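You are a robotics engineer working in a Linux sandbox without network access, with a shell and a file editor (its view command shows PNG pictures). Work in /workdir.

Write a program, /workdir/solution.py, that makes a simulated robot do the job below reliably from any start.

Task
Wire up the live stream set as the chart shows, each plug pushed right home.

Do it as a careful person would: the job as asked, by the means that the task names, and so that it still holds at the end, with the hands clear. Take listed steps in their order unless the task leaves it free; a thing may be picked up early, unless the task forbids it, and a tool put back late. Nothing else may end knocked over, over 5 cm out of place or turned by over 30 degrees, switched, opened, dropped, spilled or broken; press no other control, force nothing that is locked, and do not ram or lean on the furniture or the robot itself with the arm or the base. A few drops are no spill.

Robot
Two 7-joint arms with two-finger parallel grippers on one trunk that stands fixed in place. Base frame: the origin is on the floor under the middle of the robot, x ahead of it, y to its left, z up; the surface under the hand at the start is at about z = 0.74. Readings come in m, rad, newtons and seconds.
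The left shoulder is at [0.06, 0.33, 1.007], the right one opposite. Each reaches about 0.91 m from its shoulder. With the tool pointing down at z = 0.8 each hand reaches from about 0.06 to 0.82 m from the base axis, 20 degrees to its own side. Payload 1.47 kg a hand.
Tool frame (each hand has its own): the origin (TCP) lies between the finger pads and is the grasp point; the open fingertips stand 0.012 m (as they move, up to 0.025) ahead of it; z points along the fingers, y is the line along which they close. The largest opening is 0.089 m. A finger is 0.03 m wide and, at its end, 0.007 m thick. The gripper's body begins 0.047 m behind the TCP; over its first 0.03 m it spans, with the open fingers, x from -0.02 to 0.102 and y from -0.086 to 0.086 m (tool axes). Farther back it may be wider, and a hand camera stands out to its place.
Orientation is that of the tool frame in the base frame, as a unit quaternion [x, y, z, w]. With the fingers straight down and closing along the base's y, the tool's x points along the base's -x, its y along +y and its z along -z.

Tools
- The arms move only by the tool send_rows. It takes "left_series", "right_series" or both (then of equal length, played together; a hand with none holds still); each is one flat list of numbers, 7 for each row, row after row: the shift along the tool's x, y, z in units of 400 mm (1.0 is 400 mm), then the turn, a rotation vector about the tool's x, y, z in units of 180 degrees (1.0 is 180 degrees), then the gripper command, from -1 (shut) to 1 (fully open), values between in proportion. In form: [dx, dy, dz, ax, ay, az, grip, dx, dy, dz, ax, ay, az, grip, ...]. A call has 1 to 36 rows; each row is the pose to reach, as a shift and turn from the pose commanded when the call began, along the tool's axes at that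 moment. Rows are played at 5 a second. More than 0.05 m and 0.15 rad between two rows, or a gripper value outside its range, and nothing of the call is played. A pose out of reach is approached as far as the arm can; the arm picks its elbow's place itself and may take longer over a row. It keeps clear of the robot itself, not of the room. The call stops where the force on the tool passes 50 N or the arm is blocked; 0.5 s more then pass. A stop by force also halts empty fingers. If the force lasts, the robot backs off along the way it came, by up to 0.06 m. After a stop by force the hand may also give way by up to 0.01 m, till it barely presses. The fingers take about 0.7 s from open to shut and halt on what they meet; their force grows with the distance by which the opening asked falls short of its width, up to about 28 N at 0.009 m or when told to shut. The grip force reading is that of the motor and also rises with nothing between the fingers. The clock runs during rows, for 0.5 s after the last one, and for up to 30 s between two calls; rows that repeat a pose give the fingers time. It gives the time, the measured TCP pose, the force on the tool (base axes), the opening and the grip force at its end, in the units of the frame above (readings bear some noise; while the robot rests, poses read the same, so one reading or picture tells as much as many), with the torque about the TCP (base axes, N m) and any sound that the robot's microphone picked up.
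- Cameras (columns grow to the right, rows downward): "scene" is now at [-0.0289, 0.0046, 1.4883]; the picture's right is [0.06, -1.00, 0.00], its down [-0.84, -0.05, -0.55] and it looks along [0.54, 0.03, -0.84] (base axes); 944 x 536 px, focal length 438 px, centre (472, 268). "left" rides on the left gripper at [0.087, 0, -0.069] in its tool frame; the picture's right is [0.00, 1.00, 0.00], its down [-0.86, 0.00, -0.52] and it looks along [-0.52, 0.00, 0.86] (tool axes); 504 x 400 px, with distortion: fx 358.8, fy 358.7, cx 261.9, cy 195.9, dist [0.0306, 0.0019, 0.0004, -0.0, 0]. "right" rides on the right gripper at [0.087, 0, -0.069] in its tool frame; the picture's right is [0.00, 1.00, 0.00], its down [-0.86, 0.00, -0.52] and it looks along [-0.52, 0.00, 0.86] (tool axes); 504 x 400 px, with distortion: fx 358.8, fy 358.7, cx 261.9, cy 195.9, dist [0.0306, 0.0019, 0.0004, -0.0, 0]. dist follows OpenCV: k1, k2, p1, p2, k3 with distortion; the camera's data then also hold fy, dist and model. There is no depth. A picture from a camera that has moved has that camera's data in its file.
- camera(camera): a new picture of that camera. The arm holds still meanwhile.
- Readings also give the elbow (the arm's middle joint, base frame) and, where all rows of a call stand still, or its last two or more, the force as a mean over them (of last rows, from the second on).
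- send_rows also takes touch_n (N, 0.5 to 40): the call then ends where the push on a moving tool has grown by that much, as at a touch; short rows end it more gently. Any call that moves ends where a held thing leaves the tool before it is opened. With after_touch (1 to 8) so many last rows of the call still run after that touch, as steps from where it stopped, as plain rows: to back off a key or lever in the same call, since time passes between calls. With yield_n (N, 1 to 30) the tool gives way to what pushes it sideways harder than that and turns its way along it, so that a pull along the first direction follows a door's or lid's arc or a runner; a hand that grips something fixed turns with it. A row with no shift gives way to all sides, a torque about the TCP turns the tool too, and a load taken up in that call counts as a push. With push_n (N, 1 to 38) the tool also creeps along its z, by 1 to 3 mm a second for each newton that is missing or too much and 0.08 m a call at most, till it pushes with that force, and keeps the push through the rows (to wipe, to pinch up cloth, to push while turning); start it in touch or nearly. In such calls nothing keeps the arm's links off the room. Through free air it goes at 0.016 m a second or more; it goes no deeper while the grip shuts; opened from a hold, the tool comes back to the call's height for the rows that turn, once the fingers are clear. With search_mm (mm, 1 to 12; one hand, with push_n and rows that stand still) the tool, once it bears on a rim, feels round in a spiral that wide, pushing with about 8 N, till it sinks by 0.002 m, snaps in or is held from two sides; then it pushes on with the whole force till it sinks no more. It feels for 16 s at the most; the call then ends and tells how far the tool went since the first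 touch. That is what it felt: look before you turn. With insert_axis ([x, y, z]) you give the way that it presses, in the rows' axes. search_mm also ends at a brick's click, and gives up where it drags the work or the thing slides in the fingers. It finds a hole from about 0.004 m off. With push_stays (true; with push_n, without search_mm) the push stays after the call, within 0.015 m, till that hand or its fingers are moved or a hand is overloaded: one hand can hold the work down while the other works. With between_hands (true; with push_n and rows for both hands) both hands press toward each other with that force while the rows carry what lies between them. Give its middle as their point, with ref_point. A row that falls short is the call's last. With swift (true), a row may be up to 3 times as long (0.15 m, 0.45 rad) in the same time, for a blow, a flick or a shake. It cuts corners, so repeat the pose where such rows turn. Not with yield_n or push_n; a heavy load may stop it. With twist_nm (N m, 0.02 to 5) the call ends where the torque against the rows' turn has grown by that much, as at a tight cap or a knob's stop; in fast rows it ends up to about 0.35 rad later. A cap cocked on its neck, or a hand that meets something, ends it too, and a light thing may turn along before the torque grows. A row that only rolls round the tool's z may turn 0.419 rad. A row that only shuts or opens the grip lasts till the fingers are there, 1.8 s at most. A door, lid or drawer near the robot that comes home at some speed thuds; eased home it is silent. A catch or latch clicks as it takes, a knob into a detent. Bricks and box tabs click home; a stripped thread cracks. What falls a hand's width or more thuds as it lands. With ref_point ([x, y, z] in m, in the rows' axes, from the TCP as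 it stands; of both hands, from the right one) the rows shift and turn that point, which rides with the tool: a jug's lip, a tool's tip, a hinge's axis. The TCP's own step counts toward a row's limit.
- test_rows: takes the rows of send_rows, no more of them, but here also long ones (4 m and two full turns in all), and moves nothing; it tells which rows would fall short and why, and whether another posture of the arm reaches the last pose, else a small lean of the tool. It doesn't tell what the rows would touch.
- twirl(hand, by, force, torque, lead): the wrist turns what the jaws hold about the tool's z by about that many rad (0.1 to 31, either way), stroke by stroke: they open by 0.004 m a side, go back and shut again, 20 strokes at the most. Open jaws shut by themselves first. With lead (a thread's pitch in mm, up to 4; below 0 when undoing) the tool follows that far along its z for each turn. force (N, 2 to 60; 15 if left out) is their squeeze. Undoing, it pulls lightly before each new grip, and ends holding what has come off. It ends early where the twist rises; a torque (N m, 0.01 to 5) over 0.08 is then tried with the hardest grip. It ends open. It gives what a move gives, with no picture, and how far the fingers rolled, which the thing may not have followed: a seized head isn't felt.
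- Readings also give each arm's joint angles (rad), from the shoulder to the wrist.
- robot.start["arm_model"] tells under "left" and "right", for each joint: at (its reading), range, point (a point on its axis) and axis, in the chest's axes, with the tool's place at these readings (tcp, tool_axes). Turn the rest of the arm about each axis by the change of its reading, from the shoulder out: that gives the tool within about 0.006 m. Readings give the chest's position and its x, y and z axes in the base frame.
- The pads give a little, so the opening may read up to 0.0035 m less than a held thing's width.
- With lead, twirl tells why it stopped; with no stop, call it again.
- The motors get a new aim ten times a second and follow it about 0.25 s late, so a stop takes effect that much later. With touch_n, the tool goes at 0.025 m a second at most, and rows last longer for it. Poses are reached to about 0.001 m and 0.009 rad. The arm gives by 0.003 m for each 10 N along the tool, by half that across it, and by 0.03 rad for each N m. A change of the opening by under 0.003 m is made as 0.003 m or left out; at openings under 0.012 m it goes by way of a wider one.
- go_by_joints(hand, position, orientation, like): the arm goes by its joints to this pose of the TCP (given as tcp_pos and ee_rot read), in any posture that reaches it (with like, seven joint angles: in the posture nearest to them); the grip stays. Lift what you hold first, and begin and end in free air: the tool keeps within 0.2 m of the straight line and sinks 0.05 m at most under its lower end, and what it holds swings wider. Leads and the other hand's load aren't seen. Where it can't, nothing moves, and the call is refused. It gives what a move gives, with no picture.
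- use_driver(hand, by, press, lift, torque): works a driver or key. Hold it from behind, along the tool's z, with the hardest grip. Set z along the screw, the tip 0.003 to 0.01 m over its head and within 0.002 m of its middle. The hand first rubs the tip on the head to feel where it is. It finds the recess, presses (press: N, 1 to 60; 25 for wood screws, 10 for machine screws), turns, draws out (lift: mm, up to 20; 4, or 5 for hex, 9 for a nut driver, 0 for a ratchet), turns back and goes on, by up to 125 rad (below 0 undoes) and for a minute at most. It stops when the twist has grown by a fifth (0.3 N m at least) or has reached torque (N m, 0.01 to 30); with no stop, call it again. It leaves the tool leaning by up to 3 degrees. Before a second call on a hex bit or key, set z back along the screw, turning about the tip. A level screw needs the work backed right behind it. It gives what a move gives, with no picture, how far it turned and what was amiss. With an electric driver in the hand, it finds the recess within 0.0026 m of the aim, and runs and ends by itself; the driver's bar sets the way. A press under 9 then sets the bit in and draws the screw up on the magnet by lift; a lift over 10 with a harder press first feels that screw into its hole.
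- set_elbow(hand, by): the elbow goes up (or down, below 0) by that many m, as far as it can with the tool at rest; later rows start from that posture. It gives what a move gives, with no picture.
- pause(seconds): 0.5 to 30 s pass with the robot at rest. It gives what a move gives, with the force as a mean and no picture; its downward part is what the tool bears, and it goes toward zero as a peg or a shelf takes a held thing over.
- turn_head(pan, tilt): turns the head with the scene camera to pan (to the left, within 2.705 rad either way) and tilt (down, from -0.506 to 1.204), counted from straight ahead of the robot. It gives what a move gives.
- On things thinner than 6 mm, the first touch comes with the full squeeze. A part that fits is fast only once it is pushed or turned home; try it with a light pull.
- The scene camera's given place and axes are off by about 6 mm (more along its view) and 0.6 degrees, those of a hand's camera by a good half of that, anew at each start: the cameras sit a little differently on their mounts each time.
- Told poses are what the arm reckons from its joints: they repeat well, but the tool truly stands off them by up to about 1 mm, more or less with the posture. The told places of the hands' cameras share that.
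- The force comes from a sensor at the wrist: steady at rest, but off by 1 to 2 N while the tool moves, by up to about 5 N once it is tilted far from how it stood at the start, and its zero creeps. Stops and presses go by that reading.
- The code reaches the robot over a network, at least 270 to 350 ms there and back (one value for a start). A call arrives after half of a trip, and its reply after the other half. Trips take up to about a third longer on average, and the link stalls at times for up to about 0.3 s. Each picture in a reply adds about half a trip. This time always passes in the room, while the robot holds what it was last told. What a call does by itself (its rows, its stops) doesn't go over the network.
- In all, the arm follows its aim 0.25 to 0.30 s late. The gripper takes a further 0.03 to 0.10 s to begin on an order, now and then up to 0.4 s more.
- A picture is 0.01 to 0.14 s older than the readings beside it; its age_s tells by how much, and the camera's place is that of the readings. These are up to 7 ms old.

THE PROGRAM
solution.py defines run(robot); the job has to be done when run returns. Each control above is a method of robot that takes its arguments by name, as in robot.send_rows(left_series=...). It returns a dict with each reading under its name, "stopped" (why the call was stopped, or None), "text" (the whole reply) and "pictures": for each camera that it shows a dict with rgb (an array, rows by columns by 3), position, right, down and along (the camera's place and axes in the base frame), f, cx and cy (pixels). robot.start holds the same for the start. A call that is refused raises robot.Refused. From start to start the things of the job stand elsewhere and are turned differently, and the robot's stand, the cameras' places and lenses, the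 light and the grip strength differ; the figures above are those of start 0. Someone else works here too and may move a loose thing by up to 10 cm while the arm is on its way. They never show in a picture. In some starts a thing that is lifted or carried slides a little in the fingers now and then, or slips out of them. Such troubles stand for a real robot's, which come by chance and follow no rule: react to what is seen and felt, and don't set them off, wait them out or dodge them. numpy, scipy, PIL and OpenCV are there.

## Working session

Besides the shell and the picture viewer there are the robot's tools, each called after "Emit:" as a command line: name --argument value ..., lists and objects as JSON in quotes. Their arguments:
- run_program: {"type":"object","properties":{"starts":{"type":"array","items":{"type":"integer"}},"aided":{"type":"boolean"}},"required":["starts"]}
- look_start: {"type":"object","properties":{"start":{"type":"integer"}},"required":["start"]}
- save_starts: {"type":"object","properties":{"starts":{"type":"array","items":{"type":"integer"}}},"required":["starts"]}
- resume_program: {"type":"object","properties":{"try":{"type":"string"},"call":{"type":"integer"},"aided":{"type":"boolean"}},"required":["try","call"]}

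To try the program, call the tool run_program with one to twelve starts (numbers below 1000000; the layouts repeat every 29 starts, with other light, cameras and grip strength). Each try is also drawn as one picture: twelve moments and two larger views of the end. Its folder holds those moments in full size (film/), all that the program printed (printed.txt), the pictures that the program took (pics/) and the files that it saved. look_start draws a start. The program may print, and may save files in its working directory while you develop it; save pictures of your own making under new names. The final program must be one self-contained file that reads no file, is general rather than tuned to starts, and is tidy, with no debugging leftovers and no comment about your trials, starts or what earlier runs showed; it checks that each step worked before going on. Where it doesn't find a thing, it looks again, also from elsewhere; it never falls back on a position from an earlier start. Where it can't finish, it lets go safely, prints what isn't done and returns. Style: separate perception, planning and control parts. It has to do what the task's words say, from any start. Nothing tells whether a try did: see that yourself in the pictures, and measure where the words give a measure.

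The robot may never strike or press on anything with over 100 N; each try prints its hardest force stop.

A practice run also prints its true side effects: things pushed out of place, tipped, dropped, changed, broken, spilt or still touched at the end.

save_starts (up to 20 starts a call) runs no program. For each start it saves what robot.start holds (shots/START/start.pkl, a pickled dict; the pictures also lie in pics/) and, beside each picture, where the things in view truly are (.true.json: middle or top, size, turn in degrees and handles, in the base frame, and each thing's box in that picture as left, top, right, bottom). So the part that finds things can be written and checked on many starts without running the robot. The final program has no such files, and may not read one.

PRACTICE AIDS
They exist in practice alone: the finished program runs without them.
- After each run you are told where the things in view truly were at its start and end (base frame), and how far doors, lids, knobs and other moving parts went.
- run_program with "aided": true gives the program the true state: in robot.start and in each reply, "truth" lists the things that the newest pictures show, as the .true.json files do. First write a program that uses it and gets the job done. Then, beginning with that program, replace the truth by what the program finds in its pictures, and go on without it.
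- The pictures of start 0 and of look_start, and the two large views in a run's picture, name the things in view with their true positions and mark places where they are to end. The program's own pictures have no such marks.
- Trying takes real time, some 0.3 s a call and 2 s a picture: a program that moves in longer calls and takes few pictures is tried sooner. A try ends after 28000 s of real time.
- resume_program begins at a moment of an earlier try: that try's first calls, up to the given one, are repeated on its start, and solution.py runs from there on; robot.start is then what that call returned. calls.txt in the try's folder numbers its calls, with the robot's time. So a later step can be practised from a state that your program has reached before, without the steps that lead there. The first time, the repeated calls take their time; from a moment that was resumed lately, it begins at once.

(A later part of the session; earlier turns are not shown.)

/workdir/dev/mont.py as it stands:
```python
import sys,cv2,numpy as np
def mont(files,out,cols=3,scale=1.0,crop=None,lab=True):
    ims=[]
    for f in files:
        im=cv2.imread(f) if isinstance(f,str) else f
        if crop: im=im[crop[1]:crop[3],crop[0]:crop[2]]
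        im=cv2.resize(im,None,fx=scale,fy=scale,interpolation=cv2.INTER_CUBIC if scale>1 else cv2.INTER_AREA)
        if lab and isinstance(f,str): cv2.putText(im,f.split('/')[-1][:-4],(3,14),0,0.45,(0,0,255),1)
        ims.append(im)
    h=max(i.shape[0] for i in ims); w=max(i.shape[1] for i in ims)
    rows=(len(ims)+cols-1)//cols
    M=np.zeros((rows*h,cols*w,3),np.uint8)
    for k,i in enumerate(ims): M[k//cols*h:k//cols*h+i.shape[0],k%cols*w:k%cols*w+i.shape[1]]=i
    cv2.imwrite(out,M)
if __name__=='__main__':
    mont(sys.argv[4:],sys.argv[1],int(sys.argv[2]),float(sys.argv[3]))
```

```bash
cd /workdir && ls runs | tail -20; ls dev; cat dev/lib.py dev/ld2.py dev/seg.sh dev/holds.py dev/ins.py
```

```text
017_start2
017_start3
017_start4
017_start5
017_start7
017_start8
018_start0
019_start0
020_start1
020_start4
020_start5
020_start8
021_start10
021_start13
021_start16
021_start18
021_start30
021_start33
021_start34
021_start37
ba.py
base.py
build.py
camu.py
comp.py
devs.pkl
dl.py
e1.py
e10.py
e11.py
e12.py
e2.py
e3.py
e4.py
e5.py
e6.py
e7.py
e8.py
e9.py
errs.py
face.py
fing.py
holds.py
hooks.py
hp.py
ins.py
insp.py
ld.py
ld2.py
lib.py
mont.py
seg.sh
t1.py
t10.py
t11.py
t12.py
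t13.py
t14.py
t15.py
t16.py
t17.py
t18.py
t2.py
t3.py
t4.py
t5.py
t6.py
t7.py
t8.py
t9.py
txt.py
v1.py
vg.py
vv.py
x1.py
x2.py
x3.py
import glob,sys,pickle,time,json
sys.path.insert(0,'/workdir/dev')
from mont import mont
for f in sorted(glob.glob('/workdir/src/p*.py'))+['/workdir/dev/hooks.py']: exec(compile(open(f).read(),f,'exec'))
np.set_printoptions(suppress=True,precision=4,linewidth=200)
def trace(*a): print(*a)
KINDS={k.name:k for k in (JACK,MINI_JACK,BARREL,USB_A,USB_C)}
def rd(r): return sorted(glob.glob(f'/workdir/runs/{int(r):03d}_*'))[0]
def lv(r,n):
    d=pickle.load(open(f'{rd(r)}/view_{n:03d}.pkl','rb'))
    pic=dict(rgb=cv2.imdecode(d['png'],1),f=d['focal'][0],fy=d['focal'][1],cx=d['centre'][0],cy=d['centre'][1],dist=d['dist'])
    v=View(pic,Pose(d['pos'],d['axes']),np.float32(150)); v.name=d['name']
    if d['hand'] is not None:
        v.hand=Pose(*d['hand']); v.opening=d['opening']; v.hide_fingers(v.hand@TOOL_IN_HAND,v.opening)
    return v
def show(v): return np.ascontiguousarray(np.clip(v.rgb[:,:,::-1]*200,0,255).astype(np.uint8))
from lib import *
import re
def rdir(r,s): return f'/workdir/runs/{int(r):03d}_start{s}'
def lv2(r,s,n):
    d=pickle.load(open(f'{rdir(r,s)}/view_{n:03d}.pkl','rb'))
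    pic=dict(rgb=cv2.imdecode(d['png'],1),f=d['focal'][0],fy=d['focal'][1],cx=d['centre'][0],cy=d['centre'][1],dist=d['dist'])
    v=View(pic,Pose(d['pos'],d['axes']),np.float32(150)); v.name=d['name']
    if d['hand'] is not None:
        v.hand=Pose(*d['hand']); v.opening=d['opening']; v.hide_fingers(v.hand@TOOL_IN_HAND,v.opening)
    return v
def devices_of(r,s):
    D={}
    for l in open(rdir(r,s)+'/log.txt'):
        m=re.match(r'device (.*?) \(.*\((.*), (.*), (.*)\)$',l)
        if m and m[1] not in D: D[m[1]]=Device(DEVICES[m[1]],float(m[2])*MM,float(m[3])*MM,float(m[4])*DEG)
    return D
#!/bin/bash
# seg.sh RUN START 'from-regex' [nth] [lines]
f=/workdir/runs/$(printf %03d $1)_start$2/log.txt
awk -v pat="$3" -v n=${4:-1} '$0 ~ pat {c++} c>=n' $f | grep -v 'rank\|  loose\|  creep\|changed\|  measure' | sed 's/^      //' | cut -c1-${W:-230} | head -${5:-80}
import sys,glob,re
import numpy as np
from scipy.spatial.transform import Rotation
for d in sorted(glob.glob(f'/workdir/runs/{int(sys.argv[1]):03d}_*')):
    L=open(d+'/log.txt').read().splitlines()
    for i,l in enumerate(L):
        if l.startswith('  hold'):
            h=re.search(r' (left|right) roll',l)[1][0]; out=[]; on=False; p0=None
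            for k in L[i+1:i+60]:
                if k.startswith(('  hold','NEXT','inspect')): break
                if 'steady touch' in k: on=True; continue
                m=re.match(r'      \. (\w) \S+ (\[.*?\]) (\[.*?\]) err .* F (\[.*?\])',k)
                if m and m[1]==h and 'out of reach' in k and not out: out.append('SHORT')
                if m and m[1]!=h and on: 
                    if 'stopped' in k: out.append('STOP')
                    break
                if m and on:
                    p=np.array(eval(m[2])); p0=p if p0 is None else p0
                    F=Rotation.from_euler('ZYX',eval(m[3]),degrees=True).apply(eval(m[4]))
                    out.append('(%d %d %d)'%tuple(F.round()))
            print(d.split('_')[-1][5:],l[7:].replace('lead to ','')[:150]); print('      ',' '.join(out), '' if p0 is None else (p-p0).round(1))
import sys,glob,re
# one line per insertion: gaps seen and creep
for d in sorted(glob.glob(f'/workdir/runs/{int(sys.argv[1]):03d}_*')):
    L=open(d+'/log.txt').read().splitlines(); print(d.split('_')[-1]); link=None; cur=None; F=None
    for l in L:
        m=re.match(r'      \. .* F \[(\S+), (\S+), (\S+)\]',l)
        if m: F=m[1]
        if l.startswith('NEXT'): link=l[5:].replace('lead to ','')
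        if l.startswith('inspect'): link=None
        m=re.match(r'  touch (\[.*?\]) depth (\S+)',l)
        if m and link: print('\n  ',link.ljust(24),'' if m[1]=='[0.0, 0.0]' else m[1],'d',m[2],end=' | ')
        m=re.match(r'  watch creep (False|\[(\S+), (\S+)\]) .*felt (\S+) seen (\S+) snap (\w+)',l)
        if m and link: print(f"{m[5]}({m[2]},{F}){'*' if m[6]=='True' else ''}",end=' ')
    print()
```

```bash
cd /workdir && python3 dev/holds.py 021; python3 dev/ins.py 021; grep -h SETBACK runs/021_*/log.txt | sed 's/.*\] //' | sort | uniq -c
```

```text
10 purple microphone OUT right roll -0.45 spot [4.5, -38.5] z [-0.6  -0.72  0.34] cam [0.08 0.37 0.93] room 16.0
       (-1 -2 5) (-2 -3 11) (-1 -3 15) (1 -1 16) (-2 -3 19) (0 -1 20) (3 1 21) (-3 -3 24) (2 1 24) (-1 -1 25) [-0.8 -0.8 -0.7]
10 red charger SOUND right roll -0.0 spot [8.0, -64.5] z [-0.41 -0.49  0.77] cam [-0.9   0.12 -0.41] room 38.3
       (-3 -2 8) (-2 -2 14) (-2 0 19) (-1 0 21) (-2 -2 24) (1 1 24) (-1 0 25) [-0.5 -0.5 -0.1]
10 green mixer LIVE right roll -0.45 spot [54.0, -84.5] z [-0.32 -0.88  0.34] cam [-0.21  0.42  0.88] room 33.1
       (-3 -2 7) (-2 -2 13) (-2 0 17) (-1 -1 20) (-2 -2 22) (3 2 21) (-2 -1 25) (0 0 25) [-0.5 -0.6 -0.6]
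10 blue phone dock POWER left roll 0.0 spot [31.0, 47.0] z [-0.32  0.88  0.34] cam [-0.21 -0.42  0.88] room 28.2
       (-4 1 6) (-3 0 12) (-5 2 16) (-2 -1 18) (-1 -2 19) (-3 1 22) (-1 0 24) (-2 -1 24) (-1 -2 24) [-0.5  0.8 -0.5]
10 green phone dock AUDIO left roll 0.45 spot [31.0, 47.0] z [0.   0.94 0.34] cam [-0.   -0.34  0.94] room 26.6
       (-2 -2 6) (-3 -2 13) (-2 -2 18) (3 -2 20) (-9 1 24) (3 -5 21) (-6 1 26) (3 -7 23) (-3 -1 26) [ 2.  -0.1  0.4]
13 purple mixer MIC right roll -0.45 spot [8.0, 0.0] z [-0.41 -0.49  0.77] cam [-0.9   0.12 -0.41] room 32.8
       (-2 -3 5) (-3 -3 10) (-2 -4 14) (-3 -4 18) (1 -1 19) (-1 -2 21) (-2 -3 22) (0 -1 23) (0 -1 24) (-2 -3 26) [-0.6 -0.8 -0.1]
13 red mixer POWER right roll -0.0 spot [50.1, -81.4] z [-0.6  -0.72  0.34] cam [0.08 0.37 0.93] room 18.4
       (0 -3 5) (1 -3 11) (0 -3 15) (-1 -2 19) (-3 -5 23) (3 -2 21) (-4 -5 25) (2 -1 25) (2 -1 25) (0 -3 27) [ 1.3  0.  -1.1]
13 red mixer POWER right roll -0.0 spot [31.0, -84.5] z [-0.28 -0.77  0.57] cam [0.75 0.19 0.63] room 17.7
       (-3 -3 7) (-5 -5 13) (-2 -3 15) (-1 -3 19) (0 -2 21) (-1 -3 23) (-3 -4 25) (2 -2 24) (-1 -3 26) [-0.4 -0.5 -0.2]
13 yellow charger LAMP left roll 0.45 spot [69.9, -19.4] z [0.   0.64 0.77] cam [-1.  0.  0.] room 28.9
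       (-1 0 6) (-4 2 14) (-3 0 18) (-2 0 21) (-1 1 23) (-1 0 24) (-1 0 26) [ 0.1  0.7 -0.2]
13 green mixer LIVE right roll -0.45 spot [31.0, -84.5] z [-0.28 -0.77  0.57] cam [0.75 0.19 0.63] room 12.4
       (-3 -4 7) (-4 -3 12) (-1 -2 15) (-1 -3 19) (-3 -4 22) (1 -1 22) (0 -2 24) (-2 -3 26) (0 -2 25) [-0.5 -0.5 -0.2]
16 blue phone dock POWER left roll 0.0 spot [23.9, 45.3] z [0.   0.64 0.77] cam [-1.  0.  0.] room 17.8
       (-1 1 8) (-4 3 15) (-2 1 19) (-3 0 22) (0 0 24) (-1 0 25) (-1 1 26) [-0.2  0.3  0. ]
16 green phone dock AUDIO left roll 0.45 spot [31.0, 47.0] z [0.   0.82 0.57] cam [-0.   -0.57  0.82] room 20.2
       (-2 3 5) (-2 3 7) (-5 6 12) (-1 1 1) (-1 0 1) (0 0 1) (0 0 0) [-455.1  506.9  149.4]
16 green phone dock AUDIO left roll 0.45 spot [35.7, 48.5] z [-0.32  0.88  0.34] cam [ 0.28 -0.26  0.93] room 26.9
       (1 0 7) (-2 1 13) (-2 2 16) (-1 -2 26) (3 -1 26) (-2 2 30) (7 -3 24) (-2 0 30) STOP [ 3.4  0.3 -1.4]
16 green phone dock AUDIO left roll 0.45 spot [35.6, 48.8] z [-0.32  0.88  0.34] cam [ 0.28 -0.26  0.93] room 25.4
       (-2 1 8) (-1 -1 14) (-3 2 15) (0 -1 21) (-2 1 24) (1 0 3) (-3 1 11) (-1 0 17) (0 0 20) (-4 1 24) [ 2.   1.2 -1.1]
16 blue charger PHONE right roll -0.0 spot [3.7, -61.5] z [-0.53 -0.63  0.57] cam [-0.82  0.56 -0.14] room 15.8
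       (-4 -2 8) (-4 -1 14) (-4 -1 19) (-1 1 21) (-2 0 24) (-2 1 25) (-1 0 26) [-0.7 -0.7 -0.5]
18 green mixer LIVE right roll -0.45 spot [58.6, -86.3] z [-0.32 -0.88  0.34] cam [0.28 0.26 0.93] room 25.2
       (-2 -1 6) (-2 0 12) (-3 -2 18) (-2 -1 21) (-1 1 22) (-2 0 25) (0 0 26) [ 0.1  0.3 -1. ]
18 blue phone dock POWER left roll 0.0 spot [46.9, 45.3] z [0.   0.64 0.77] cam [-1.  0.  0.] room 21.6
       (-3 3 8) (-2 1 13) (-4 3 19) (0 0 21) (-1 1 23) (1 1 24) (-1 0 25) [-0.2  0.7 -0.1]
30 blue phone dock POWER left roll 0.0 spot [24.0, 47.1] z [0.   0.64 0.77] cam [-1.  0.  0.] room 16.9
       SHORT 
30 blue phone dock POWER left roll 0.0 spot [23.9, 45.5] z [0.   0.64 0.77] cam [-1.  0.  0.] room 16.2
       SHORT 
30 blue phone dock POWER left roll 0.0 spot [35.8, 48.0] z [-0.32  0.88  0.34] cam [ 0.28 -0.26  0.93] room 20.3
       (-1 0 6) (-4 1 12) (-3 1 18) (0 0 22) (1 -1 25) (-3 3 27) (3 -2 27) (-11 12 26) (6 -4 23) (-1 1 2) (-1 1 -1) (0 0 1) (-1 0 1) [-431.1  616.6  148.6]
30 blue phone dock POWER left roll 0.0 spot [35.9, 47.5] z [-0.32  0.88  0.34] cam [ 0.28 -0.26  0.93] room 19.4
       (-3 1 6) (-1 -1 11) (-4 0 18) (-3 3 18) (-2 0 18) (-4 3 21) (7 -7 31) (-10 9 25) (1 -2 22) (-5 3 24) [ 0.6  0.3 -1.6]
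30 blue phone dock POWER left roll 0.0 spot [31.0, 47.0] z [-0.28  0.77  0.57] cam [ 0.75 -0.19  0.63] room 21.0
       SHORT (0 0 2) (-2 0 8) (-4 2 14) (-1 0 18) (-2 1 20) (-2 2 24) (-1 0 24) (1 -1 25) (-3 2 27) (-1 1 26) [-0.5  0.6 -0.4]
30 yellow charger LAMP left roll 0.45 spot [69.9, -19.8] z [0.   0.64 0.77] cam [-1.  0.  0.] room 29.4
       (-3 1 8) (-2 1 14) (-2 1 18) (0 -1 21) (-1 0 23) (-2 0 26) (-1 -1 26) [-0.2  0.9  0. ]
30 purple mixer MIC right roll -0.45 spot [8.0, -0.0] z [-0.41 -0.49  0.77] cam [-0.9   0.12 -0.41] room 28.6
       (1 0 6) (-4 -4 12) (-1 -1 14) (-3 -3 18) (-1 -2 20) (1 0 21) (0 -1 23) (-1 -2 24) (-1 -1 25) (0 0 25) [-0.4 -0.7 -0.1]
30 red charger SOUND right roll -0.0 spot [54.0, -0.0] z [-0.28 -0.77  0.57] cam [-0.95  0.14 -0.28] room 32.2
       (-1 -2 8) (-2 -1 14) (-1 -1 19) (0 -1 22) (-1 -1 24) (1 0 24) (-1 -2 27) [-0.3 -0.5 -0.3]
33 green mixer LIVE left roll 0.45 spot [8.0, 0.0] z [-0.41  0.49  0.77] cam [-0.9  -0.12 -0.41] room 29.0
       (-4 3 10) (-4 4 17) (-4 2 21) (-2 1 24) (-1 0 25) (-1 1 26) [-0.5  0.4 -0.1]
33 red mixer POWER right roll -0.0 spot [94.7, -85.0] z [-0.14 -0.4   0.91] cam [-0.99  0.03 -0.14] room 29.8
       (-3 -2 8) (-4 -2 14) (-2 0 17) (-2 -1 20) (-2 -1 23) (0 1 24) (0 1 25) (-2 -1 26) (0 0 27) [-0.4 -0.4 -0.2]
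33 blue phone dock POWER left roll 0.0 spot [26.9, 43.7] z [-0.53  0.63  0.57] cam [-0.82 -0.56 -0.14] room 22.5
       (-3 3 7) (-5 5 13) (-1 1 15) (-2 2 19) (-2 1 21) (-3 1 23) (-1 0 24) (-2 1 25) (-2 2 26) [-0.2  0.6 -0.9]
34 purple mixer MIC right roll -0.45 spot [8.0, -0.0] z [-0.53 -0.63  0.57] cam [-0.82  0.21 -0.53] room 39.7
       (-1 -2 6) (-3 -3 12) (-4 -4 16) (0 -1 17) (-1 -2 20) (0 0 22) (0 -2 23) (0 -1 24) (0 -1 25) [-0.6 -1.  -0.7]
34 blue phone dock POWER left roll 0.0 spot [3.7, 44.0] z [-0.53  0.63  0.57] cam [-0.82 -0.56 -0.14] room 20.5
       (-1 1 8) (0 0 13) (-1 1 17) (-1 1 21) (0 0 23) (0 1 25) (0 1 26) (0 -1 26) [-0.9  0.6 -0.5]
37 purple microphone OUT right roll -0.45 spot [8.0, -42.0] z [-0.53 -0.63  0.57] cam [-0.82  0.21 -0.53] room 21.8
       SHORT 
start10

   purple mixer MIC          d 14.6 | 10.1(0.7,-8.7) 5.3(0.5,-10.0) 1.6(0.9,-8.8) -1.1(1.3,-9.1)* 
   purple microphone OUT     d 13.5 | 11.6(None,-6.6) 8.4(None,-12.1) 5.4(None,-10.4) 3.4(None,-14.5) 0.1(None,-11.7)* 
   yellow charger LAMP       d 4.4 | -0.9(-0.0,-8.1)* 
   yellow ring light POWER   d 4.6 | 0.2(0.3,-5.6)* 
   red mixer POWER           d 3.3 | 3.2(-0.0,-9.8) 2.5(0.8,-10.9) 1.2(1.1,-6.9) -0.6(2.8,-9.0) -3.0(3.9,-14.3)* 
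   red mixer POWER           d 1.7 | 2.1(-0.1,-11.0) 1.4(0.1,-12.3) 0.8(-0.1,-8.8) -0.3(0.9,-9.9)* 
   blue charger PHONE        d 5.0 | -0.6(0.3,-6.3)* 
   green mixer LIVE          d 6.6 | 3.6(0.4,-13.6) 2.6(1.4,-9.4) 2.4(None,-14.6) -0.6(None,-12.4)* 
   blue phone dock POWER     d 0.3 | 3.1(1.0,-6.3) 1.5(2.6,-5.8) -0.9(2.8,-13.3)* 
   green phone dock AUDIO    d 2.9 | 4.3(0.4,-4.8) 3.4(4.6,-4.9) 2.0(None,-9.1) 0.2(None,-15.5)* 
start13

   purple mixer MIC          d 14.3 | 10.7(0.7,-9.5) 7.3(1.1,-13.1) 4.9(2.0,-8.7) 2.0(1.4,-14.6) -1.6(1.6,-12.8)* 
   purple microphone OUT     d 15.2 | 11.0(None,-7.5) 6.5(None,-11.0) 2.6(None,-10.9) 0.4(None,-10.6)* 
   blue charger PHONE        d 4.5 | 0.4(0.3,-7.4) -1.6(0.1,-7.2)* 
   red mixer POWER           d 1.0 | 3.6(1.1,-9.5) 3.0(2.8,-6.9) 3.8(5.4,-9.7) -0.5(None,-11.0) None(None,-6.2) 
   red charger SOUND         d 4.1 | 0.1(0.6,-6.4) -1.9(0.9,-7.1)* 
   yellow ring light POWER   d 4.6 | 0.4(0.6,-5.9)* 
   blue phone dock POWER     d -0.9 | 3.4(0.2,-6.0) -0.4(0.8,-7.1)* 
   green phone dock AUDIO    d 10.3 | None(0.8,-9.3)* 
   yellow charger LAMP       d 4.2 | 2.5(2.4,-7.9) 1.0(2.1,-13.9) -0.7(2.4,-12.4)* 
   green mixer LIVE          d 7.2 | 2.2(1.5,-6.9) -0.2(3.4,-5.9) -1.4(None,-12.7)* 
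start16

   purple microphone OUT     d 19.0 | 5.3(None,-7.0) 0.0(None,-8.9)* 
   purple mixer MIC          d 19.6 | 4.6(0.6,-6.1) -0.9(1.1,-9.0)* 
   red mixer POWER           d 1.2 | 3.3(-0.0,-11.0) 2.5(0.3,-11.0) 1.7(0.5,-8.3) 1.1(1.3,-9.9) -0.1(2.2,-8.0)* 
   yellow ring light POWER   d 4.5 | 0.4(0.5,-10.7)* 
   blue phone dock POWER     d -0.1 | 4.2(0.2,-9.0) 3.0(1.3,-8.2) 2.3(2.8,-7.1) -2.1(3.0,-13.0)* 
   green phone dock AUDIO    d 2.7 | None(-0.9,-5.3) None(1.1,-4.4) None(4.9,-4.4) None(None,-2.7) None(None,-2.5) 
   yellow charger LAMP       d 5.9 | -1.4(1.2,-5.9)* 
   blue charger PHONE        d 0.8 | 
   blue charger PHONE       [0.0, 1.5] d -0.1 | 
   blue charger PHONE       [0.0, -1.5] d 1.6 | 3.4(0.1,-6.5) 1.9(2.6,-7.7) -1.3(2.7,-12.3)* 
   red charger SOUND         d 5.1 | -1.4(-0.0,-6.5)* 
   green mixer LIVE          d 7.0 | 1.4(0.1,-10.1) -0.1(0.6,-8.5)* 
start18

   blue charger PHONE        d 0.3 | 
   blue charger PHONE       [0.0, 1.5] d 3.8 | 3.1(0.6,-7.5) 1.8(0.6,-10.3) 0.1(1.0,-9.5) -1.4(1.2,-8.1)* 
   green mixer LIVE          d 6.9 | 3.8(0.3,-12.2) 1.9(1.6,-8.2) 0.2(2.2,-11.1)* 
   yellow charger LAMP       d 4.3 | 2.2(1.3,-10.0) -1.3(1.8,-7.3)* 
   blue phone dock POWER     d 1.6 | 3.7(-0.3,-10.8) 2.5(0.2,-9.5) 1.6(0.6,-8.6) 0.9(1.6,-7.2) -0.8(3.0,-7.7) -1.6(2.8,-13.1)* 
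   yellow ring light POWER   d 5.6 | -1.1(0.2,-8.0)* 
   green phone dock AUDIO    d 9.1 | 0.1(0.5,-7.1) -0.2(1.0,-6.0)* 
   purple mixer MIC          d 20.0 | 4.4(0.7,-5.1) -0.2(1.7,-6.1)* 
   red charger SOUND         d 2.7 | 2.8(-0.0,-5.3) 0.5(1.2,-6.7) -2.4(2.1,-5.5)* 
   red mixer POWER           d 2.2 | 2.2(0.2,-7.4) -0.3(0.5,-9.9)* 
   purple microphone OUT     d 20.1 | 4.3(None,-6.3) -0.3(None,-9.1)* 
start30

   blue charger PHONE        d 4.0 | -0.2(-0.5,-6.8) -2.5(0.0,-6.0)* 
   blue phone dock POWER     d 0.8 | 4.4(-0.0,-8.3) 3.4(0.2,-10.2) 2.9(0.9,-8.8) 2.6(1.6,-6.8) 2.3(1.9,-10.8) 1.2(2.5,-8.0) 0.7(5.8,-5.5) 0.2(None,-5.0) -0.9(None,-5.8) 
   yellow charger LAMP       d 3.5 | 2.3(2.4,-5.7) -1.6(1.5,-8.3)* 
   yellow ring light POWER   d 4.9 | -0.5(0.4,-5.9)* 
   purple mixer MIC          d 14.4 | 10.1(0.4,-10.8) 6.4(1.5,-12.2) 2.8(1.3,-7.4) -1.1(1.1,-10.7)* 
   purple microphone OUT     d 13.8 | 10.5(None,-8.4) 5.9(1.5,-12.5) 1.2(1.9,-10.7) -0.7(1.7,-6.1)* 
   green phone dock AUDIO    d 11.2 | -1.5(0.6,-9.2)* 
   red charger SOUND         d 4.5 | 2.2(2.4,-6.8) -1.5(2.2,-13.5)* 
   green mixer LIVE          d 8.3 | 2.5(1.9,-7.6) 1.4(4.7,-6.1) 0.5(7.7,-7.4) -0.4(9.2,-5.7) -1.8(11.0,-6.5)* 
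   red mixer POWER           d 3.2 | -0.6(0.3,-8.0)* 
start33

   purple mixer MIC          d 19.8 | 4.0(0.4,-5.6) -1.9(0.4,-8.4)* 
   purple microphone OUT     d 11.4 | 11.3(None,-6.0) 6.9(None,-13.5) 2.7(None,-10.2) -0.0(None,-9.1)* 
   yellow ring light POWER   d 3.5 | 2.5(1.0,-10.6) -0.6(0.4,-9.8)* 
   yellow charger LAMP       d 4.7 | -0.6(0.1,-9.2)* 
   green phone dock AUDIO    d 6.2 | 3.5(-0.1,-8.5) -1.4(0.6,-6.0)* 
   green mixer LIVE          d 7.7 | 3.7(0.3,-10.6) 1.4(1.9,-7.0) 0.1(1.4,-11.4) -1.5(1.6,-12.9)* 
   red charger SOUND         d 0.5 | 
   red charger SOUND        [0.0, 1.5] d 1.5 | 4.1(0.4,-6.7) 2.5(0.7,-11.8) 1.7(1.1,-9.7) 0.1(1.9,-7.1) -1.4(2.0,-7.6)* 
   red mixer POWER           d 2.2 | 2.7(0.0,-8.4) 1.7(1.1,-6.9) 1.5(None,-7.9) -1.3(2.1,-15.0)* 
   blue phone dock POWER     d 1.6 | 3.1(0.0,-9.1) 2.1(0.7,-9.0) 1.3(1.8,-9.4) -0.0(2.7,-8.4) -0.7(3.1,-10.8)* 
start34

   purple mixer MIC          d 12.5 | 11.1(-0.1,-5.5) 7.2(2.4,-8.9) 3.2(2.3,-10.8) -0.4(1.8,-11.6)* 
   purple microphone OUT     d 14.3 | 11.0(None,-8.4) 6.2(None,-10.0) 0.1(None,-6.5)* 
   green mixer LIVE          d 6.4 | 3.6(2.4,-7.3) 2.6(5.1,-4.8) 2.5(9.2,-4.7) 2.5(13.5,-3.3) 2.9(None,-3.5) 
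   red charger SOUND         d 5.2 | -1.0(0.6,-4.9)* 
   red mixer POWER           d 0.5 | 1.1(0.1,-4.0) -0.6(1.1,-7.1)* 
   green phone dock AUDIO    d 6.3 | 1.9(0.4,-10.9) -0.2(1.2,-7.6)* 
   blue phone dock POWER     d -1.2 | 3.3(0.2,-7.2) 2.8(1.3,-12.0) 1.4(2.6,-6.3) -0.5(2.6,-9.3)* 
   yellow charger LAMP       d 2.1 | 2.3(0.4,-6.4) -1.8(1.4,-6.7)* 
   blue charger PHONE        d 0.8 | 
   blue charger PHONE       [0.0, 1.5] d 2.9 | 3.2(0.8,-5.1) 1.7(0.8,-8.6) 0.4(0.8,-9.4) -1.4(0.9,-8.4)* 
   yellow ring light POWER   d 4.7 | -0.0(-0.0,-9.7)* 
start37

   purple mixer MIC          d 15.3 | 9.7(0.7,-8.6) 5.2(1.2,-8.0) -0.7(1.2,-9.0)* 
   purple microphone OUT     d 10.7 | 15.2(None,-7.5) 10.2(None,-9.9) 5.2(None,-8.0) 0.2(None,-13.6) 1.8(None,-9.5) None(None,-9.8) None(None,-9.8) None(None,-3.4) None(None,-5.6) 
   blue charger PHONE        d 0.4 | 
   blue charger PHONE       [0.0, 1.5] d 2.0 | 2.2(-0.1,-5.4) -1.7(0.2,-8.4)* 
   red charger SOUND         d 2.8 | 1.9(0.3,-4.7) -1.5(0.4,-7.6)* 
   yellow ring light POWER   d 7.0 | -1.2(0.4,-8.1)* 
   yellow charger LAMP       d 3.5 | 1.3(0.0,-11.6) -1.5(0.2,-6.4)* 
   blue phone dock POWER     d -1.1 | 2.9(-0.4,-5.4) 0.1(-0.2,-8.7) -1.7(0.2,-7.9)* 
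   green mixer LIVE          d 10.4 | -1.2(0.4,-7.0)* 
   red mixer POWER           d 0.4 | 4.0(0.3,-5.6) 2.4(0.5,-9.8) 1.7(1.1,-11.5) 0.8(1.5,-7.6) -0.8(2.9,-9.5)* 
   green phone dock AUDIO    d 9.8 | -0.5(0.4,-6.7)* 
      2 the fingers shut on nothing
     26 the plug had to be laid out first
      3 the plug has slid in the fingers
      1 the push was stopped
```

```bash
cd /workdir && W=250 dev/seg.sh 21 30 'NEXT blue lead to phone dock POWER' 1 175 | grep -v '^view\|  gap fit' | tail -125
```

```text
NEXT blue lead to phone dock POWER
. r 114.9 [533.6, -100.1, 860.6] [-0.1, 0.0, 0.1] err [1.6, -0.1, -0.4] 0.2 F [0.0, -0.1, 0.2] w 88.8 J [-0.1, 0.4, 0.6, 2.0, -0.2, 0.9, -2.5] 
. r 117.5 [601.4, -55.9, 851.0] [-0.1, 0.0, 0.1] err [0.4, -0.9, 0.0] 0.2 F [0.2, 0.1, 0.2] w 88.8 J [0.1, 0.6, 0.5, 1.6, -0.4, 1.0, -2.5] 
. r 120.0 [601.3, -144.8, 851.9] [0.0, -0.1, -0.3] err [0.3, 0.2, 0.9] 0.4 F [0.3, 0.1, 0.3] w 88.8 J [-0.1, 0.5, 0.5, 1.8, -0.3, 0.9, -2.6] 
  examined USB-C [569.6, -100.3, 744.8] -18.9 rough off [0.4, 0.3, -0.0]
test right [665.0, -202.4, 794.3] [-0.4, -3.4, 0.0] every row is in reach
  grasp blue lead to phone dock POWER right firm cost 1.0 open 24.0 angles [-18.9, 0.0, 0.0] hold [20.0, 0.0, -21.7] place None
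. r 123.8 [563.0, -98.4, 791.7] [-18.9, 0.0, 0.2] err [-0.5, -0.3, 0.2] 0.2 F [0.2, 0.3, 0.2] w 24.4 J [0.0, 0.6, 0.5, 1.9, -0.3, 0.8, -2.2] 
. r 126.1 [563.7, -98.1, 765.9] [-18.9, -0.1, -0.3] err [0.0, 0.2, -0.6] 0.3 F [0.4, 0.3, 0.2] w 24.4 J [0.0, 0.6, 0.4, 1.9, -0.4, 0.7, -2.1] 
. r 127.7 [563.7, -98.2, 765.9] [-18.9, -0.1, -0.3] err [0.1, 0.1, -0.6] 0.3 F [0.5, 0.2, 0.5] w 14.0 J [0.0, 0.6, 0.4, 1.9, -0.4, 0.7, -2.1] 
  width 14.0 z -0.6
  held 0.53 [1.0, -0.2, -0.0] [0.0, -0.1, -0.1]
. r 132.1 [630.9, -251.9, 847.6] [-0.3, 0.2, -0.5] err [0.0, 0.0, 0.6] 0.5 F [0.3, 0.2, 0.1] w 14.0 J [-0.3, 0.5, 0.5, 1.7, -0.3, 1.0, -2.8] 
  sight (678.4, -178.5, -0.4) (678.5, -178.7, -0.5)
  held 0.59 [-0.7, 0.1, -0.0] [0.0, 0.5, -0.1]
. r 135.3 [645.4, -202.1, 794.5] [-0.2, -0.2, 0.6] err [0.1, 0.1, -0.6] 0.7 F [0.3, 0.0, -0.0] w 14.0 J [-0.2, 0.7, 0.5, 1.7, -0.4, 0.9, -2.7] 
  held 0.53 [-0.7, 0.0, -0.0] [0.0, 0.9, -0.4]
  touch [0.0, 0.0] depth 0.8 at [-5.2, 1.1, 0.1]
. r 143.1 [653.8, -201.7, 795.5] [-0.2, 0.5, -0.5] err [-4.2, -0.0, 0.2] 0.3 F [-8.3, -1.4, 3.8] w 14.0 J [-0.2, 0.7, 0.5, 1.6, -0.4, 0.9, -2.7] 
  watch creep [-0.0, 0.1] (678.4, -178.5, -0.5) felt 3.6 seen 4.4 snap False
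. r 149.3 [654.9, -202.0, 795.8] [-0.2, 0.8, -0.2] err [-5.1, 0.8, -0.6] 0.6 F [-10.2, -0.5, 3.1] w 14.0 J [-0.2, 0.7, 0.5, 1.6, -0.4, 0.9, -2.7] 
  watch creep [0.2, -0.1] (678.7, -178.8, -0.5) felt 2.8 seen 3.4 snap False
. r 155.4 [656.0, -202.2, 795.7] [-0.2, 0.8, -0.3] err [-5.1, 0.9, -1.7] 0.6 F [-8.8, -0.0, 1.3] w 14.0 J [-0.2, 0.7, 0.5, 1.6, -0.4, 0.9, -2.7] 
  watch creep [0.9, -0.4] (679.4, -179.1, -0.5) felt 2.4 seen 2.9 snap False
. r 161.6 [657.9, -203.5, 795.5] [-0.1, 0.9, -0.1] err [-4.5, -0.3, -2.3] 0.7 F [-6.8, 0.3, -0.8] w 14.0 J [-0.2, 0.7, 0.5, 1.6, -0.4, 0.9, -2.7] 
  watch creep [1.6, -1.4] (680.1, -180.1, -0.5) felt 1.3 seen 2.6 snap False
. r 163.4 [657.9, -203.6, 795.5] [0.0, 0.9, 0.0] err [0.0, -0.1, -0.0] 0.2 F [0.5, 2.2, -0.5] w 14.0 J [-0.2, 0.7, 0.5, 1.6, -0.4, 0.9, -2.7] 
test right [666.3, -203.8, 794.4] [-0.3, -1.7, -0.0] every row is in reach
test left [688.5, -122.8, 814.0] [0.0, 0.0, -40.0] every row is in reach
  hold blue lead to phone dock POWER left roll 0.0 spot [24.0, 47.1] z [0.   0.64 0.77] cam [-1.  0.  0.] room 16.9
. r 166.3 [657.8, -203.6, 795.5] [0.0, 0.9, 0.0] err [-0.1, -0.1, -0.0] 0.2 F [0.3, 2.7, -0.3] w 14.0 J [-0.2, 0.7, 0.5, 1.6, -0.4, 0.9, -2.7] 
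. l 170.8 [588.6, -53.4, 888.7] [0.3, -0.0, -40.0] err [0.1, -0.3, -0.6] 0.3 F [-0.1, 0.2, 0.3] w 0.0 J [2.7, -1.1, -1.9, 1.7, -0.6, 0.6, -2.4] 
. l 176.5 [683.2, -118.4, 851.6] [-0.3, 0.1, -40.1] err [-5.3, 1.7, 4.9] 0.4 F [-0.3, 0.1, 0.5] w 0.0 J [3.1, -1.6, -1.6, 1.0, -1.0, 1.0, -2.4] [('left hand out of reach, approached as far as the arm can', 'row 7 (row 7: joint 1 at its end (1 is at t
. l 177.9 [683.0, -118.6, 871.4] [-0.4, 0.1, -40.0] err [-0.2, -0.0, -0.3] 0.2 F [-0.4, 0.1, 0.3] w 0.0 J [3.1, -1.5, -1.6, 1.0, -1.0, 1.1, -2.4] 
. l 182.6 [297.4, 498.4, 979.5] [65.4, -0.0, -0.2] err [-2.5, 1.7, -0.5] 0.4 F [-0.2, 0.1, 0.6] w 0.0 J [0.8, -1.4, -0.9, 2.5, -0.9, 1.8, -1.7] 
. l 184.7 [297.6, 498.6, 979.5] [65.4, -0.1, -0.1] err [0.3, -0.1, -0.0] 0.1 F [0.3, 0.1, 0.6] w 88.8 J [0.8, -1.3, -0.9, 2.5, -0.9, 1.8, -1.7] 
. r 186.7 [657.6, -203.7, 795.5] [0.0, 0.9, 0.0] err [-0.3, -0.2, -0.0] 0.2 F [0.3, 3.0, 0.1] w 14.0 J [-0.2, 0.7, 0.5, 1.6, -0.4, 0.9, -2.7] 
. r 192.4 [658.9, -203.2, 795.8] [-0.2, 1.4, -0.3] err [-4.5, -1.4, 0.2] 0.5 F [-10.8, -0.2, 5.1] w 14.0 J [-0.2, 0.8, 0.5, 1.5, -0.4, 1.0, -2.7] 
  watch creep [1.9, -1.6] (680.3, -180.3, -0.5) felt 0.7 seen 2.3 snap False
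. r 198.5 [660.0, -203.2, 795.9] [-0.4, 1.3, -0.6] err [-4.5, -1.2, -1.3] 0.6 F [-8.0, -0.5, 1.5] w 14.0 J [-0.2, 0.8, 0.5, 1.5, -0.4, 1.0, -2.7] 
  watch creep [2.5, -1.5] (680.9, -180.2, -0.5) felt 0.2 seen 1.2 snap False
. r 204.8 [663.7, -204.5, 795.7] [-0.3, 1.3, -0.5] err [-3.9, -1.8, -2.0] 0.5 F [-5.5, 0.9, -0.3] w 14.0 J [-0.2, 0.8, 0.5, 1.5, -0.4, 1.0, -2.7] 
  watch creep [5.8, -2.9] (684.3, -181.6, -0.5) felt -0.2 seen 0.7 snap False
. r 211.0 [668.0, -204.8, 795.8] [-0.3, 1.1, -0.6] err [-3.1, -2.4, -1.8] 0.6 F [-5.0, -1.0, 0.8] w 14.0 J [-0.2, 0.8, 0.5, 1.5, -0.4, 1.0, -2.7] 
  watch creep False (688.2, -181.5, -0.3) felt -0.5 seen 0.2 snap False
. r 217.2 [672.9, -206.1, 795.9] [-0.4, 1.3, -0.6] err [-2.6, -2.1, -1.9] 0.6 F [-5.8, -0.9, -0.1] w 14.0 J [-0.1, 0.8, 0.4, 1.5, -0.4, 1.0, -2.7] 
  watch creep False (692.1, -183.0, 0.1) felt -1.3 seen -0.9 snap False
. r 219.0 [672.9, -206.2, 796.0] [-0.2, 1.3, -0.5] err [-0.0, -0.1, 0.1] 0.2 F [0.8, 1.7, -1.9] w 14.0 J [-0.1, 0.8, 0.4, 1.5, -0.4, 1.0, -2.7] 
. r 220.7 [672.5, -206.7, 796.7] [-0.2, 1.3, -0.5] err [-0.4, -0.6, 0.8] 0.2 F [0.4, 0.3, 0.1] w 26.0 J [-0.1, 0.8, 0.4, 1.5, -0.4, 1.0, -2.7] 
. r 222.1 [672.2, -206.5, 847.6] [-0.2, 1.3, -0.5] err [-0.7, -0.4, 0.6] 0.2 F [0.3, -0.1, 0.1] w 26.0 J [-0.1, 0.7, 0.5, 1.4, -0.3, 1.1, -2.7] 
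. r 224.2 [662.0, -206.9, 846.8] [-0.3, -0.1, -0.1] err [-0.1, 0.1, -0.2] 0.4 F [0.6, 0.1, 0.2] w 88.8 J [-0.2, 0.7, 0.5, 1.5, -0.3, 1.0, -2.7] 
inspect blue lead to phone dock POWER (692.1, -183.0, 0.1) (694.0, -182.7, 5.2)
test right [683.1, -207.8, 792.6] [5.2, -3.4, 0.0] every row is in reach
. r 227.3 [672.8, -208.5, 818.5] [5.4, 0.1, -0.1] err [0.1, 0.2, -0.5] 0.2 F [0.5, 0.1, 0.1] w 25.6 J [-0.2, 0.7, 0.5, 1.5, -0.4, 1.0, -2.8] 
. r 229.6 [673.3, -208.8, 794.6] [5.4, 0.2, -0.1] err [0.6, -0.1, 0.6] 0.3 F [0.4, 0.1, 0.3] w 25.6 J [-0.2, 0.8, 0.5, 1.5, -0.4, 1.0, -2.8] 
. r 231.2 [673.1, -208.9, 794.5] [5.4, 0.1, -0.1] err [0.4, -0.2, 0.5] 0.2 F [0.3, -0.3, 0.5] w 14.0 J [-0.2, 0.8, 0.5, 1.5, -0.4, 1.0, -2.8] 
  width 14.0 z 0.5
. r 237.3 [676.2, -208.7, 794.6] [5.4, 0.3, 0.1] err [-2.1, 0.5, 0.5] 0.4 F [-7.1, -0.4, 2.6] w 14.0 J [-0.2, 0.8, 0.5, 1.5, -0.4, 1.0, -2.8] 
  watch creep [3.2, -0.2] (697.2, -183.0, 5.2) felt 3.4 seen 3.1 snap False
. r 239.7 [676.1, -208.7, 794.6] [5.4, 0.3, 0.1] err [-0.1, 0.0, -0.0] 0.0 F [0.8, 0.1, 0.0] w 14.0 J [-0.2, 0.8, 0.5, 1.5, -0.4, 1.0, -2.8] 
test right [686.8, -208.0, 793.3] [5.2, -1.7, 0.0] every row is in reach
test left [700.9, -125.1, 814.0] [0.0, 0.0, -40.0] every row is in reach
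  hold blue lead to phone dock POWER left roll 0.0 spot [23.9, 45.5] z [0.   0.64 0.77] cam [-1.  0.  0.] room 16.2
. r 242.6 [676.1, -208.7, 794.6] [5.4, 0.3, 0.1] err [-0.1, 0.0, -0.0] 0.0 F [0.6, 0.2, -0.1] w 14.0 J [-0.2, 0.8, 0.5, 1.5, -0.4, 1.0, -2.8] 
. l 247.1 [598.9, -56.4, 888.3] [-0.2, -0.1, -39.8] err [-2.0, -0.6, -1.4] 0.3 F [-0.3, 0.2, 0.1] w 0.0 J [2.6, -1.4, -1.6, 1.6, -1.1, 0.9, -2.2] 
. l 252.5 [687.2, -115.4, 853.9] [-0.3, 0.0, -40.1] err [-13.7, 4.3, 10.0] 0.3 F [-0.4, 0.2, 0.3] w 0.0 J [3.1, -1.5, -1.6, 1.0, -1.0, 1.0, -2.4] [('left hand out of reach, approached as far as the arm can', 'row 7 (row 7: joint 1 at its end (1 is at
. l 254.0 [686.2, -115.9, 874.2] [-0.1, -0.0, -40.1] err [-1.0, -0.6, -0.1] 0.2 F [-0.3, 0.2, 0.1] w 0.0 J [3.1, -1.5, -1.6, 1.0, -1.0, 1.0, -2.4] 
. l 258.8 [299.4, 499.6, 979.7] [65.0, 0.3, 0.0] err [-0.6, 0.4, -0.3] 0.3 F [0.1, 0.2, 0.5] w 0.0 J [0.8, -1.3, -0.9, 2.5, -0.9, 1.8, -1.7] 
. l 261.2 [299.7, 499.6, 979.8] [65.3, 0.4, 0.1] err [0.1, -0.3, 0.1] 0.4 F [0.1, 0.3, 0.4] w 88.8 J [0.8, -1.3, -0.9, 2.5, -0.9, 1.8, -1.7] 
. r 263.3 [675.9, -208.7, 794.7] [5.4, 0.5, 0.1] err [-0.3, 0.0, 0.1] 0.1 F [-0.4, 0.3, -0.0] w 14.0 J [-0.2, 0.8, 0.5, 1.5, -0.4, 1.0, -2.8] 
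. r 268.9 [679.7, -209.1, 794.7] [5.3, 0.9, 0.2] err [-1.8, -0.6, 0.1] 0.6 F [-5.8, -2.1, 0.2] w 14.0 J [-0.2, 0.8, 0.5, 1.4, -0.4, 1.0, -2.8] 
  watch creep [6.2, -0.8] (700.2, -183.5, 5.2) felt 3.0 seen 2.9 snap False
. r 275.1 [683.4, -210.6, 794.8] [5.7, 0.6, 0.3] err [-1.3, -0.4, 0.2] 0.4 F [-2.7, 0.3, -0.2] w 14.0 J [-0.2, 0.8, 0.5, 1.4, -0.4, 1.0, -2.8] 
  watch creep False (702.3, -184.7, 5.3) felt 1.4 seen 1.5 snap False
. r 281.3 [689.1, -210.7, 794.5] [5.4, 0.6, 0.3] err [-1.1, -0.9, -0.0] 0.3 F [-5.2, -1.3, 0.1] w 14.0 J [-0.2, 0.8, 0.5, 1.4, -0.4, 1.0, -2.8] 
  watch creep False (706.7, -185.4, 5.5) felt 0.1 seen 0.4 snap False
. r 287.5 [693.1, -211.4, 794.7] [5.2, 0.4, 0.2] err [-0.7, -0.6, 0.2] 0.3 F [-3.3, -1.3, 0.4] w 14.0 J [-0.1, 0.9, 0.5, 1.4, -0.4, 1.0, -2.8] 
  watch creep False (709.9, -186.5, 5.5) felt -0.7 seen -0.8 snap False
. r 289.1 [693.1, -211.5, 794.7] [5.3, 0.4, 0.3] err [-0.0, -0.1, 0.0] 0.1 F [-0.0, -0.2, -0.1] w 14.0 J [-0.2, 0.9, 0.5, 1.4, -0.4, 1.0, -2.8] 
. r 291.6 [693.3, -211.2, 795.1] [5.3, 0.4, 0.3] err [0.2, 0.2, 0.4] 0.1 F [0.5, -0.0, 0.4] w 26.0 J [-0.1, 0.9, 0.5, 1.4, -0.4, 1.0, -2.8] 
. r 293.1 [693.1, -211.7, 847.3] [5.3, 0.6, 0.3] err [-0.0, -0.3, 0.3] 0.2 F [0.5, 0.3, -0.4] w 26.0 J [-0.2, 0.8, 0.5, 1.3, -0.4, 1.1, -2.8] 
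. r 295.2 [682.1, -212.9, 847.5] [5.3, -0.1, 0.2] err [-0.2, 0.4, 0.5] 0.4 F [0.5, 0.2, 0.4] w 88.8 J [-0.2, 0.7, 0.5, 1.4, -0.4, 1.1, -2.8] 
inspect blue lead to phone dock POWER (709.9, -186.5, 5.5) (711.9, -186.1, 11.5)
test right [703.8, -212.3, 792.6] [11.5, -3.4, 0.0] every row is in reach
. r 298.3 [693.4, -214.3, 818.5] [11.7, 0.0, 0.0] err [0.7, 0.1, -0.5] 0.2 F [0.4, -0.1, 0.3] w 26.0 J [-0.2, 0.8, 0.5, 1.4, -0.4, 1.0, -2.9] 
. r 300.6 [692.6, -215.1, 794.5] [11.7, 0.0, 0.0] err [-0.2, -0.5, 0.5] 0.2 F [0.6, -0.0, 0.5] w 26.0 J [-0.2, 0.8, 0.5, 1.4, -0.4, 1.0, -2.9] 
. r 302.2 [692.1, -214.8, 794.1] [11.3, -0.0, 0.1] err [-0.6, -0.1, 0.1] 0.2 F [-0.7, 1.4, 0.5] w 14.0 J [-0.2, 0.8, 0.5, 1.4, -0.4, 1.0, -2.9] 
  width 14.0 z 0.1
. r 308.4 [695.6, -214.6, 794.0] [11.1, 0.2, -0.1] err [-2.3, -2.0, -0.1] 0.4 F [-6.1, -0.4, 1.9] w 14.0 J [-0.2, 0.9, 0.5, 1.4, -0.4, 1.0, -2.9] 
  watch creep [2.7, -0.6] (714.6, -186.8, 11.5) felt 4.3 seen 2.9 snap False
. r 310.1 [695.6, -214.6, 794.0] [11.4, 0.2, -0.1] err [0.0, 0.0, 0.0] 0.2 F [-0.3, 0.8, 0.3] w 14.0 J [-0.2, 0.9, 0.5, 1.4, -0.4, 1.0, -2.9] 
test right [707.1, -212.8, 793.3] [11.5, -1.7, -0.0] every row is in reach
test left [729.8, -117.6, 813.8] [137.3, 67.7, 25.5] every row is in reach
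  hold blue lead to phone dock POWER left roll 0.0 spot [35.8, 48.0] z [-0.32  0.88  0.34] cam [ 0.28 -0.26  0.93] room 20.3
. r 313.0 [695.6, -214.6, 794.0] [11.3, 0.1, -0.1] err [0.0, 0.0, 0.0] 0.2 F [0.3, 0.3, 0.3] w 14.0 J [-0.2, 0.9, 0.5, 1.4, -0.4, 1.0, -2.9] 
. l 317.7 [631.3, -46.9, 887.6] [136.8, 67.5, 24.8] err [0.8, -1.8, -0.3] 0.4 F [1.0, 0.2, 0.6] w 0.0 J [2.6, -1.3, -1.9, 2.0, -0.5, -0.1, -0.8] 
. l 323.6 [730.1, -117.2, 849.3] [137.9, 67.9, 26.0] err [-0.5, -0.3, 0.4] 0.3 F [0.8, 0.2, 1.1] w 0.0 J [2.9, -1.6, -1.9, 1.3, -0.4, 0.2, -0.9] 
  steady touch True [-0.0, 0.5, 3.0]
. l 327.6 [730.6, -117.5, 831.0] [136.7, 67.4, 24.6] err [-5.1, 0.1, 1.3] 0.6 F [-5.0, 1.5, 2.3] w 0.0 J [2.9, -1.6, -1.9, 1.3, -0.4, 0.2, -1.0] 
. l 329.1 [731.1, -117.8, 829.3] [136.0, 66.7, 23.4] err [-9.2, 0.1, 2.8] 1.5 F [-9.3, 4.5, 6.7] w 0.0 J [3.0, -1.6, -1.9, 1.3, -0.4, 0.1, -0.9] 
. l 330.5 [731.2, -117.7, 829.5] [135.6, 66.9, 23.2] err [-14.2, -0.7, 4.3] 1.4 F [-16.0, 5.3, 8.2] w 0.0 J [3.0, -1.6, -1.9, 1.3, -0.4, 0.1, -0.9] 
. l 331.8 [731.1, -117.8, 829.5] [135.1, 67.0, 22.5] err [-16.9, -1.7, 5.5] 1.6 F [-20.2, 2.9, 7.5] w 0.0 J [3.0, -1.6, -1.9, 1.3, -0.4, 0.1, -0.9] 
. l 332.8 [731.4, -117.8, 829.6] [135.3, 67.1, 22.6] err [-18.4, -1.6, 6.8] 1.5 F [-24.0, 3.5, 7.6] w 0.0 J [3.0, -1.6, -1.9, 1.3, -0.4, 0.1, -0.9] 
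. l 333.9 [732.2, -117.7, 829.7] [135.1, 66.9, 22.4] err [-18.9, -2.4, 8.3] 1.6 F [-22.9, 5.1, 13.2] w 0.0 J [3.0, -1.6, -1.9, 1.3, -0.4, 0.1, -0.9] 
. l 334.9 [732.5, -117.8, 829.9] [134.8, 67.1, 22.2] err [-20.0, -2.7, 7.2] 1.6 F [-26.1, 1.8, 6.8] w 0.0 J [3.0, -1.6, -1.9, 1.3, -0.4, 0.1, -0.9] 
. l 336.2 [732.9, -117.9, 829.4] [135.0, 66.9, 22.2] err [-19.1, -2.2, 8.7] 1.8 F [-17.8, 8.6, 23.6] w 0.0 J [3.0, -1.6, -1.9, 1.3, -0.4, 0.1, -0.9] 
. l 337.8 [731.4, -118.2, 829.4] [133.4, 67.2, 21.4] err [-21.3, -1.3, 3.5] 1.8 F [-24.1, -0.6, 2.4] w 0.0 J [3.0, -1.6, -1.9, 1.3, -0.5, 0.2, -1.0] 
. l 339.8 [733.1, -117.2, 829.6] [134.4, 66.8, 21.6] err [-21.6, -1.6, 7.6] 2.0 F [-1.0, 0.5, 1.7] w 0.0 J [3.0, -1.6, -1.9, 1.3, -0.4, 0.2, -0.9] [('stopped', 'stopped in row 3 (left hand): the force on the tool passed its limit at 50 N (the reading
. l 341.2 [732.5, -117.1, 848.5] [134.7, 66.9, 22.1] err [1.2, 0.3, -0.1] 0.3 F [1.0, 0.1, 0.6] w 0.0 J [2.9, -1.6, -1.9, 1.3, -0.4, 0.2, -0.9] 
. l 346.3 [299.3, 499.1, 979.3] [64.9, 0.2, -0.3] err [-1.1, 0.3, -0.7] 0.4 F [0.1, 0.5, 0.8] w 0.0 J [0.8, -1.3, -0.9, 2.5, -0.9, 1.8, -1.7] 
. l 348.3 [299.5, 499.1, 979.6] [64.8, 0.1, -0.1] err [0.1, -0.2, 0.3] 0.2 F [-0.2, 0.5, 0.6] w 88.4 J [0.8, -1.3, -0.9, 2.5, -0.9, 1.8, -1.7] 
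. r 350.4 [695.2, -214.7, 794.0] [11.2, 0.2, -0.1] err [-0.4, -0.0, -0.0] 0.1 F [-1.1, 0.3, 0.2] w 14.0 J [-0.2, 0.9, 0.5, 1.4, -0.4, 1.0, -2.9] 
. r 356.0 [699.2, -214.0, 793.9] [11.0, 0.3, -0.2] err [-1.3, -0.5, -0.1] 0.2 F [-6.3, -0.5, 3.0] w 14.0 J [-0.2, 0.9, 0.5, 1.3, -0.4, 1.0, -2.9] 
  watch creep [5.5, -0.5] (717.4, -186.7, 11.5) felt 3.4 seen 2.6 snap False
. r 362.2 [702.0, -213.9, 794.4] [11.0, 0.4, -0.1] err [-1.4, -0.7, -0.4] 0.2 F [-6.0, -1.0, 1.7] w 14.0 J [-0.2, 0.9, 0.5, 1.3, -0.4, 1.0, -2.9] 
  watch creep [8.5, 0.1] (720.4, -186.0, 11.5) felt 3.7 seen 2.4 snap False
. r 368.4 [705.0, -213.8, 794.1] [11.0, 0.3, -0.3] err [-1.4, -0.5, -1.1] 0.3 F [-5.5, -0.2, 1.7] w 14.0 J [-0.1, 0.9, 0.5, 1.3, -0.4, 1.0, -2.9] 
  watch creep False (722.1, -186.6, 11.4) felt 2.2 seen 0.7 snap False
. r 374.6 [708.7, -214.0, 794.1] [11.1, 0.4, -0.2] err [-1.4, -1.5, -1.5] 0.2 F [-4.5, -1.9, 0.5] w 14.0 J [-0.1, 0.9, 0.5, 1.3, -0.4, 1.1, -2.9] 
  watch creep False (724.5, -187.2, 11.7) felt 1.0 seen -0.1 snap False
. r 381.0 [712.6, -213.9, 794.3] [11.0, 0.2, -0.1] err [-0.9, -0.7, -1.4] 0.1 F [-3.9, -0.9, -0.0] w 14.0 J [-0.1, 0.9, 0.5, 1.2, -0.4, 1.1, -2.9] 
  watch creep False (728.0, -187.2, 12.0) felt 0.8 seen -0.5 snap False
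. r 382.7 [712.6, -213.9, 794.2] [11.0, 0.2, -0.1] err [0.0, 0.0, -0.1] 0.0 F [-0.9, -0.2, 0.2] w 14.0 J [-0.1, 0.9, 0.5, 1.3, -0.4, 1.1, -2.9] 
```

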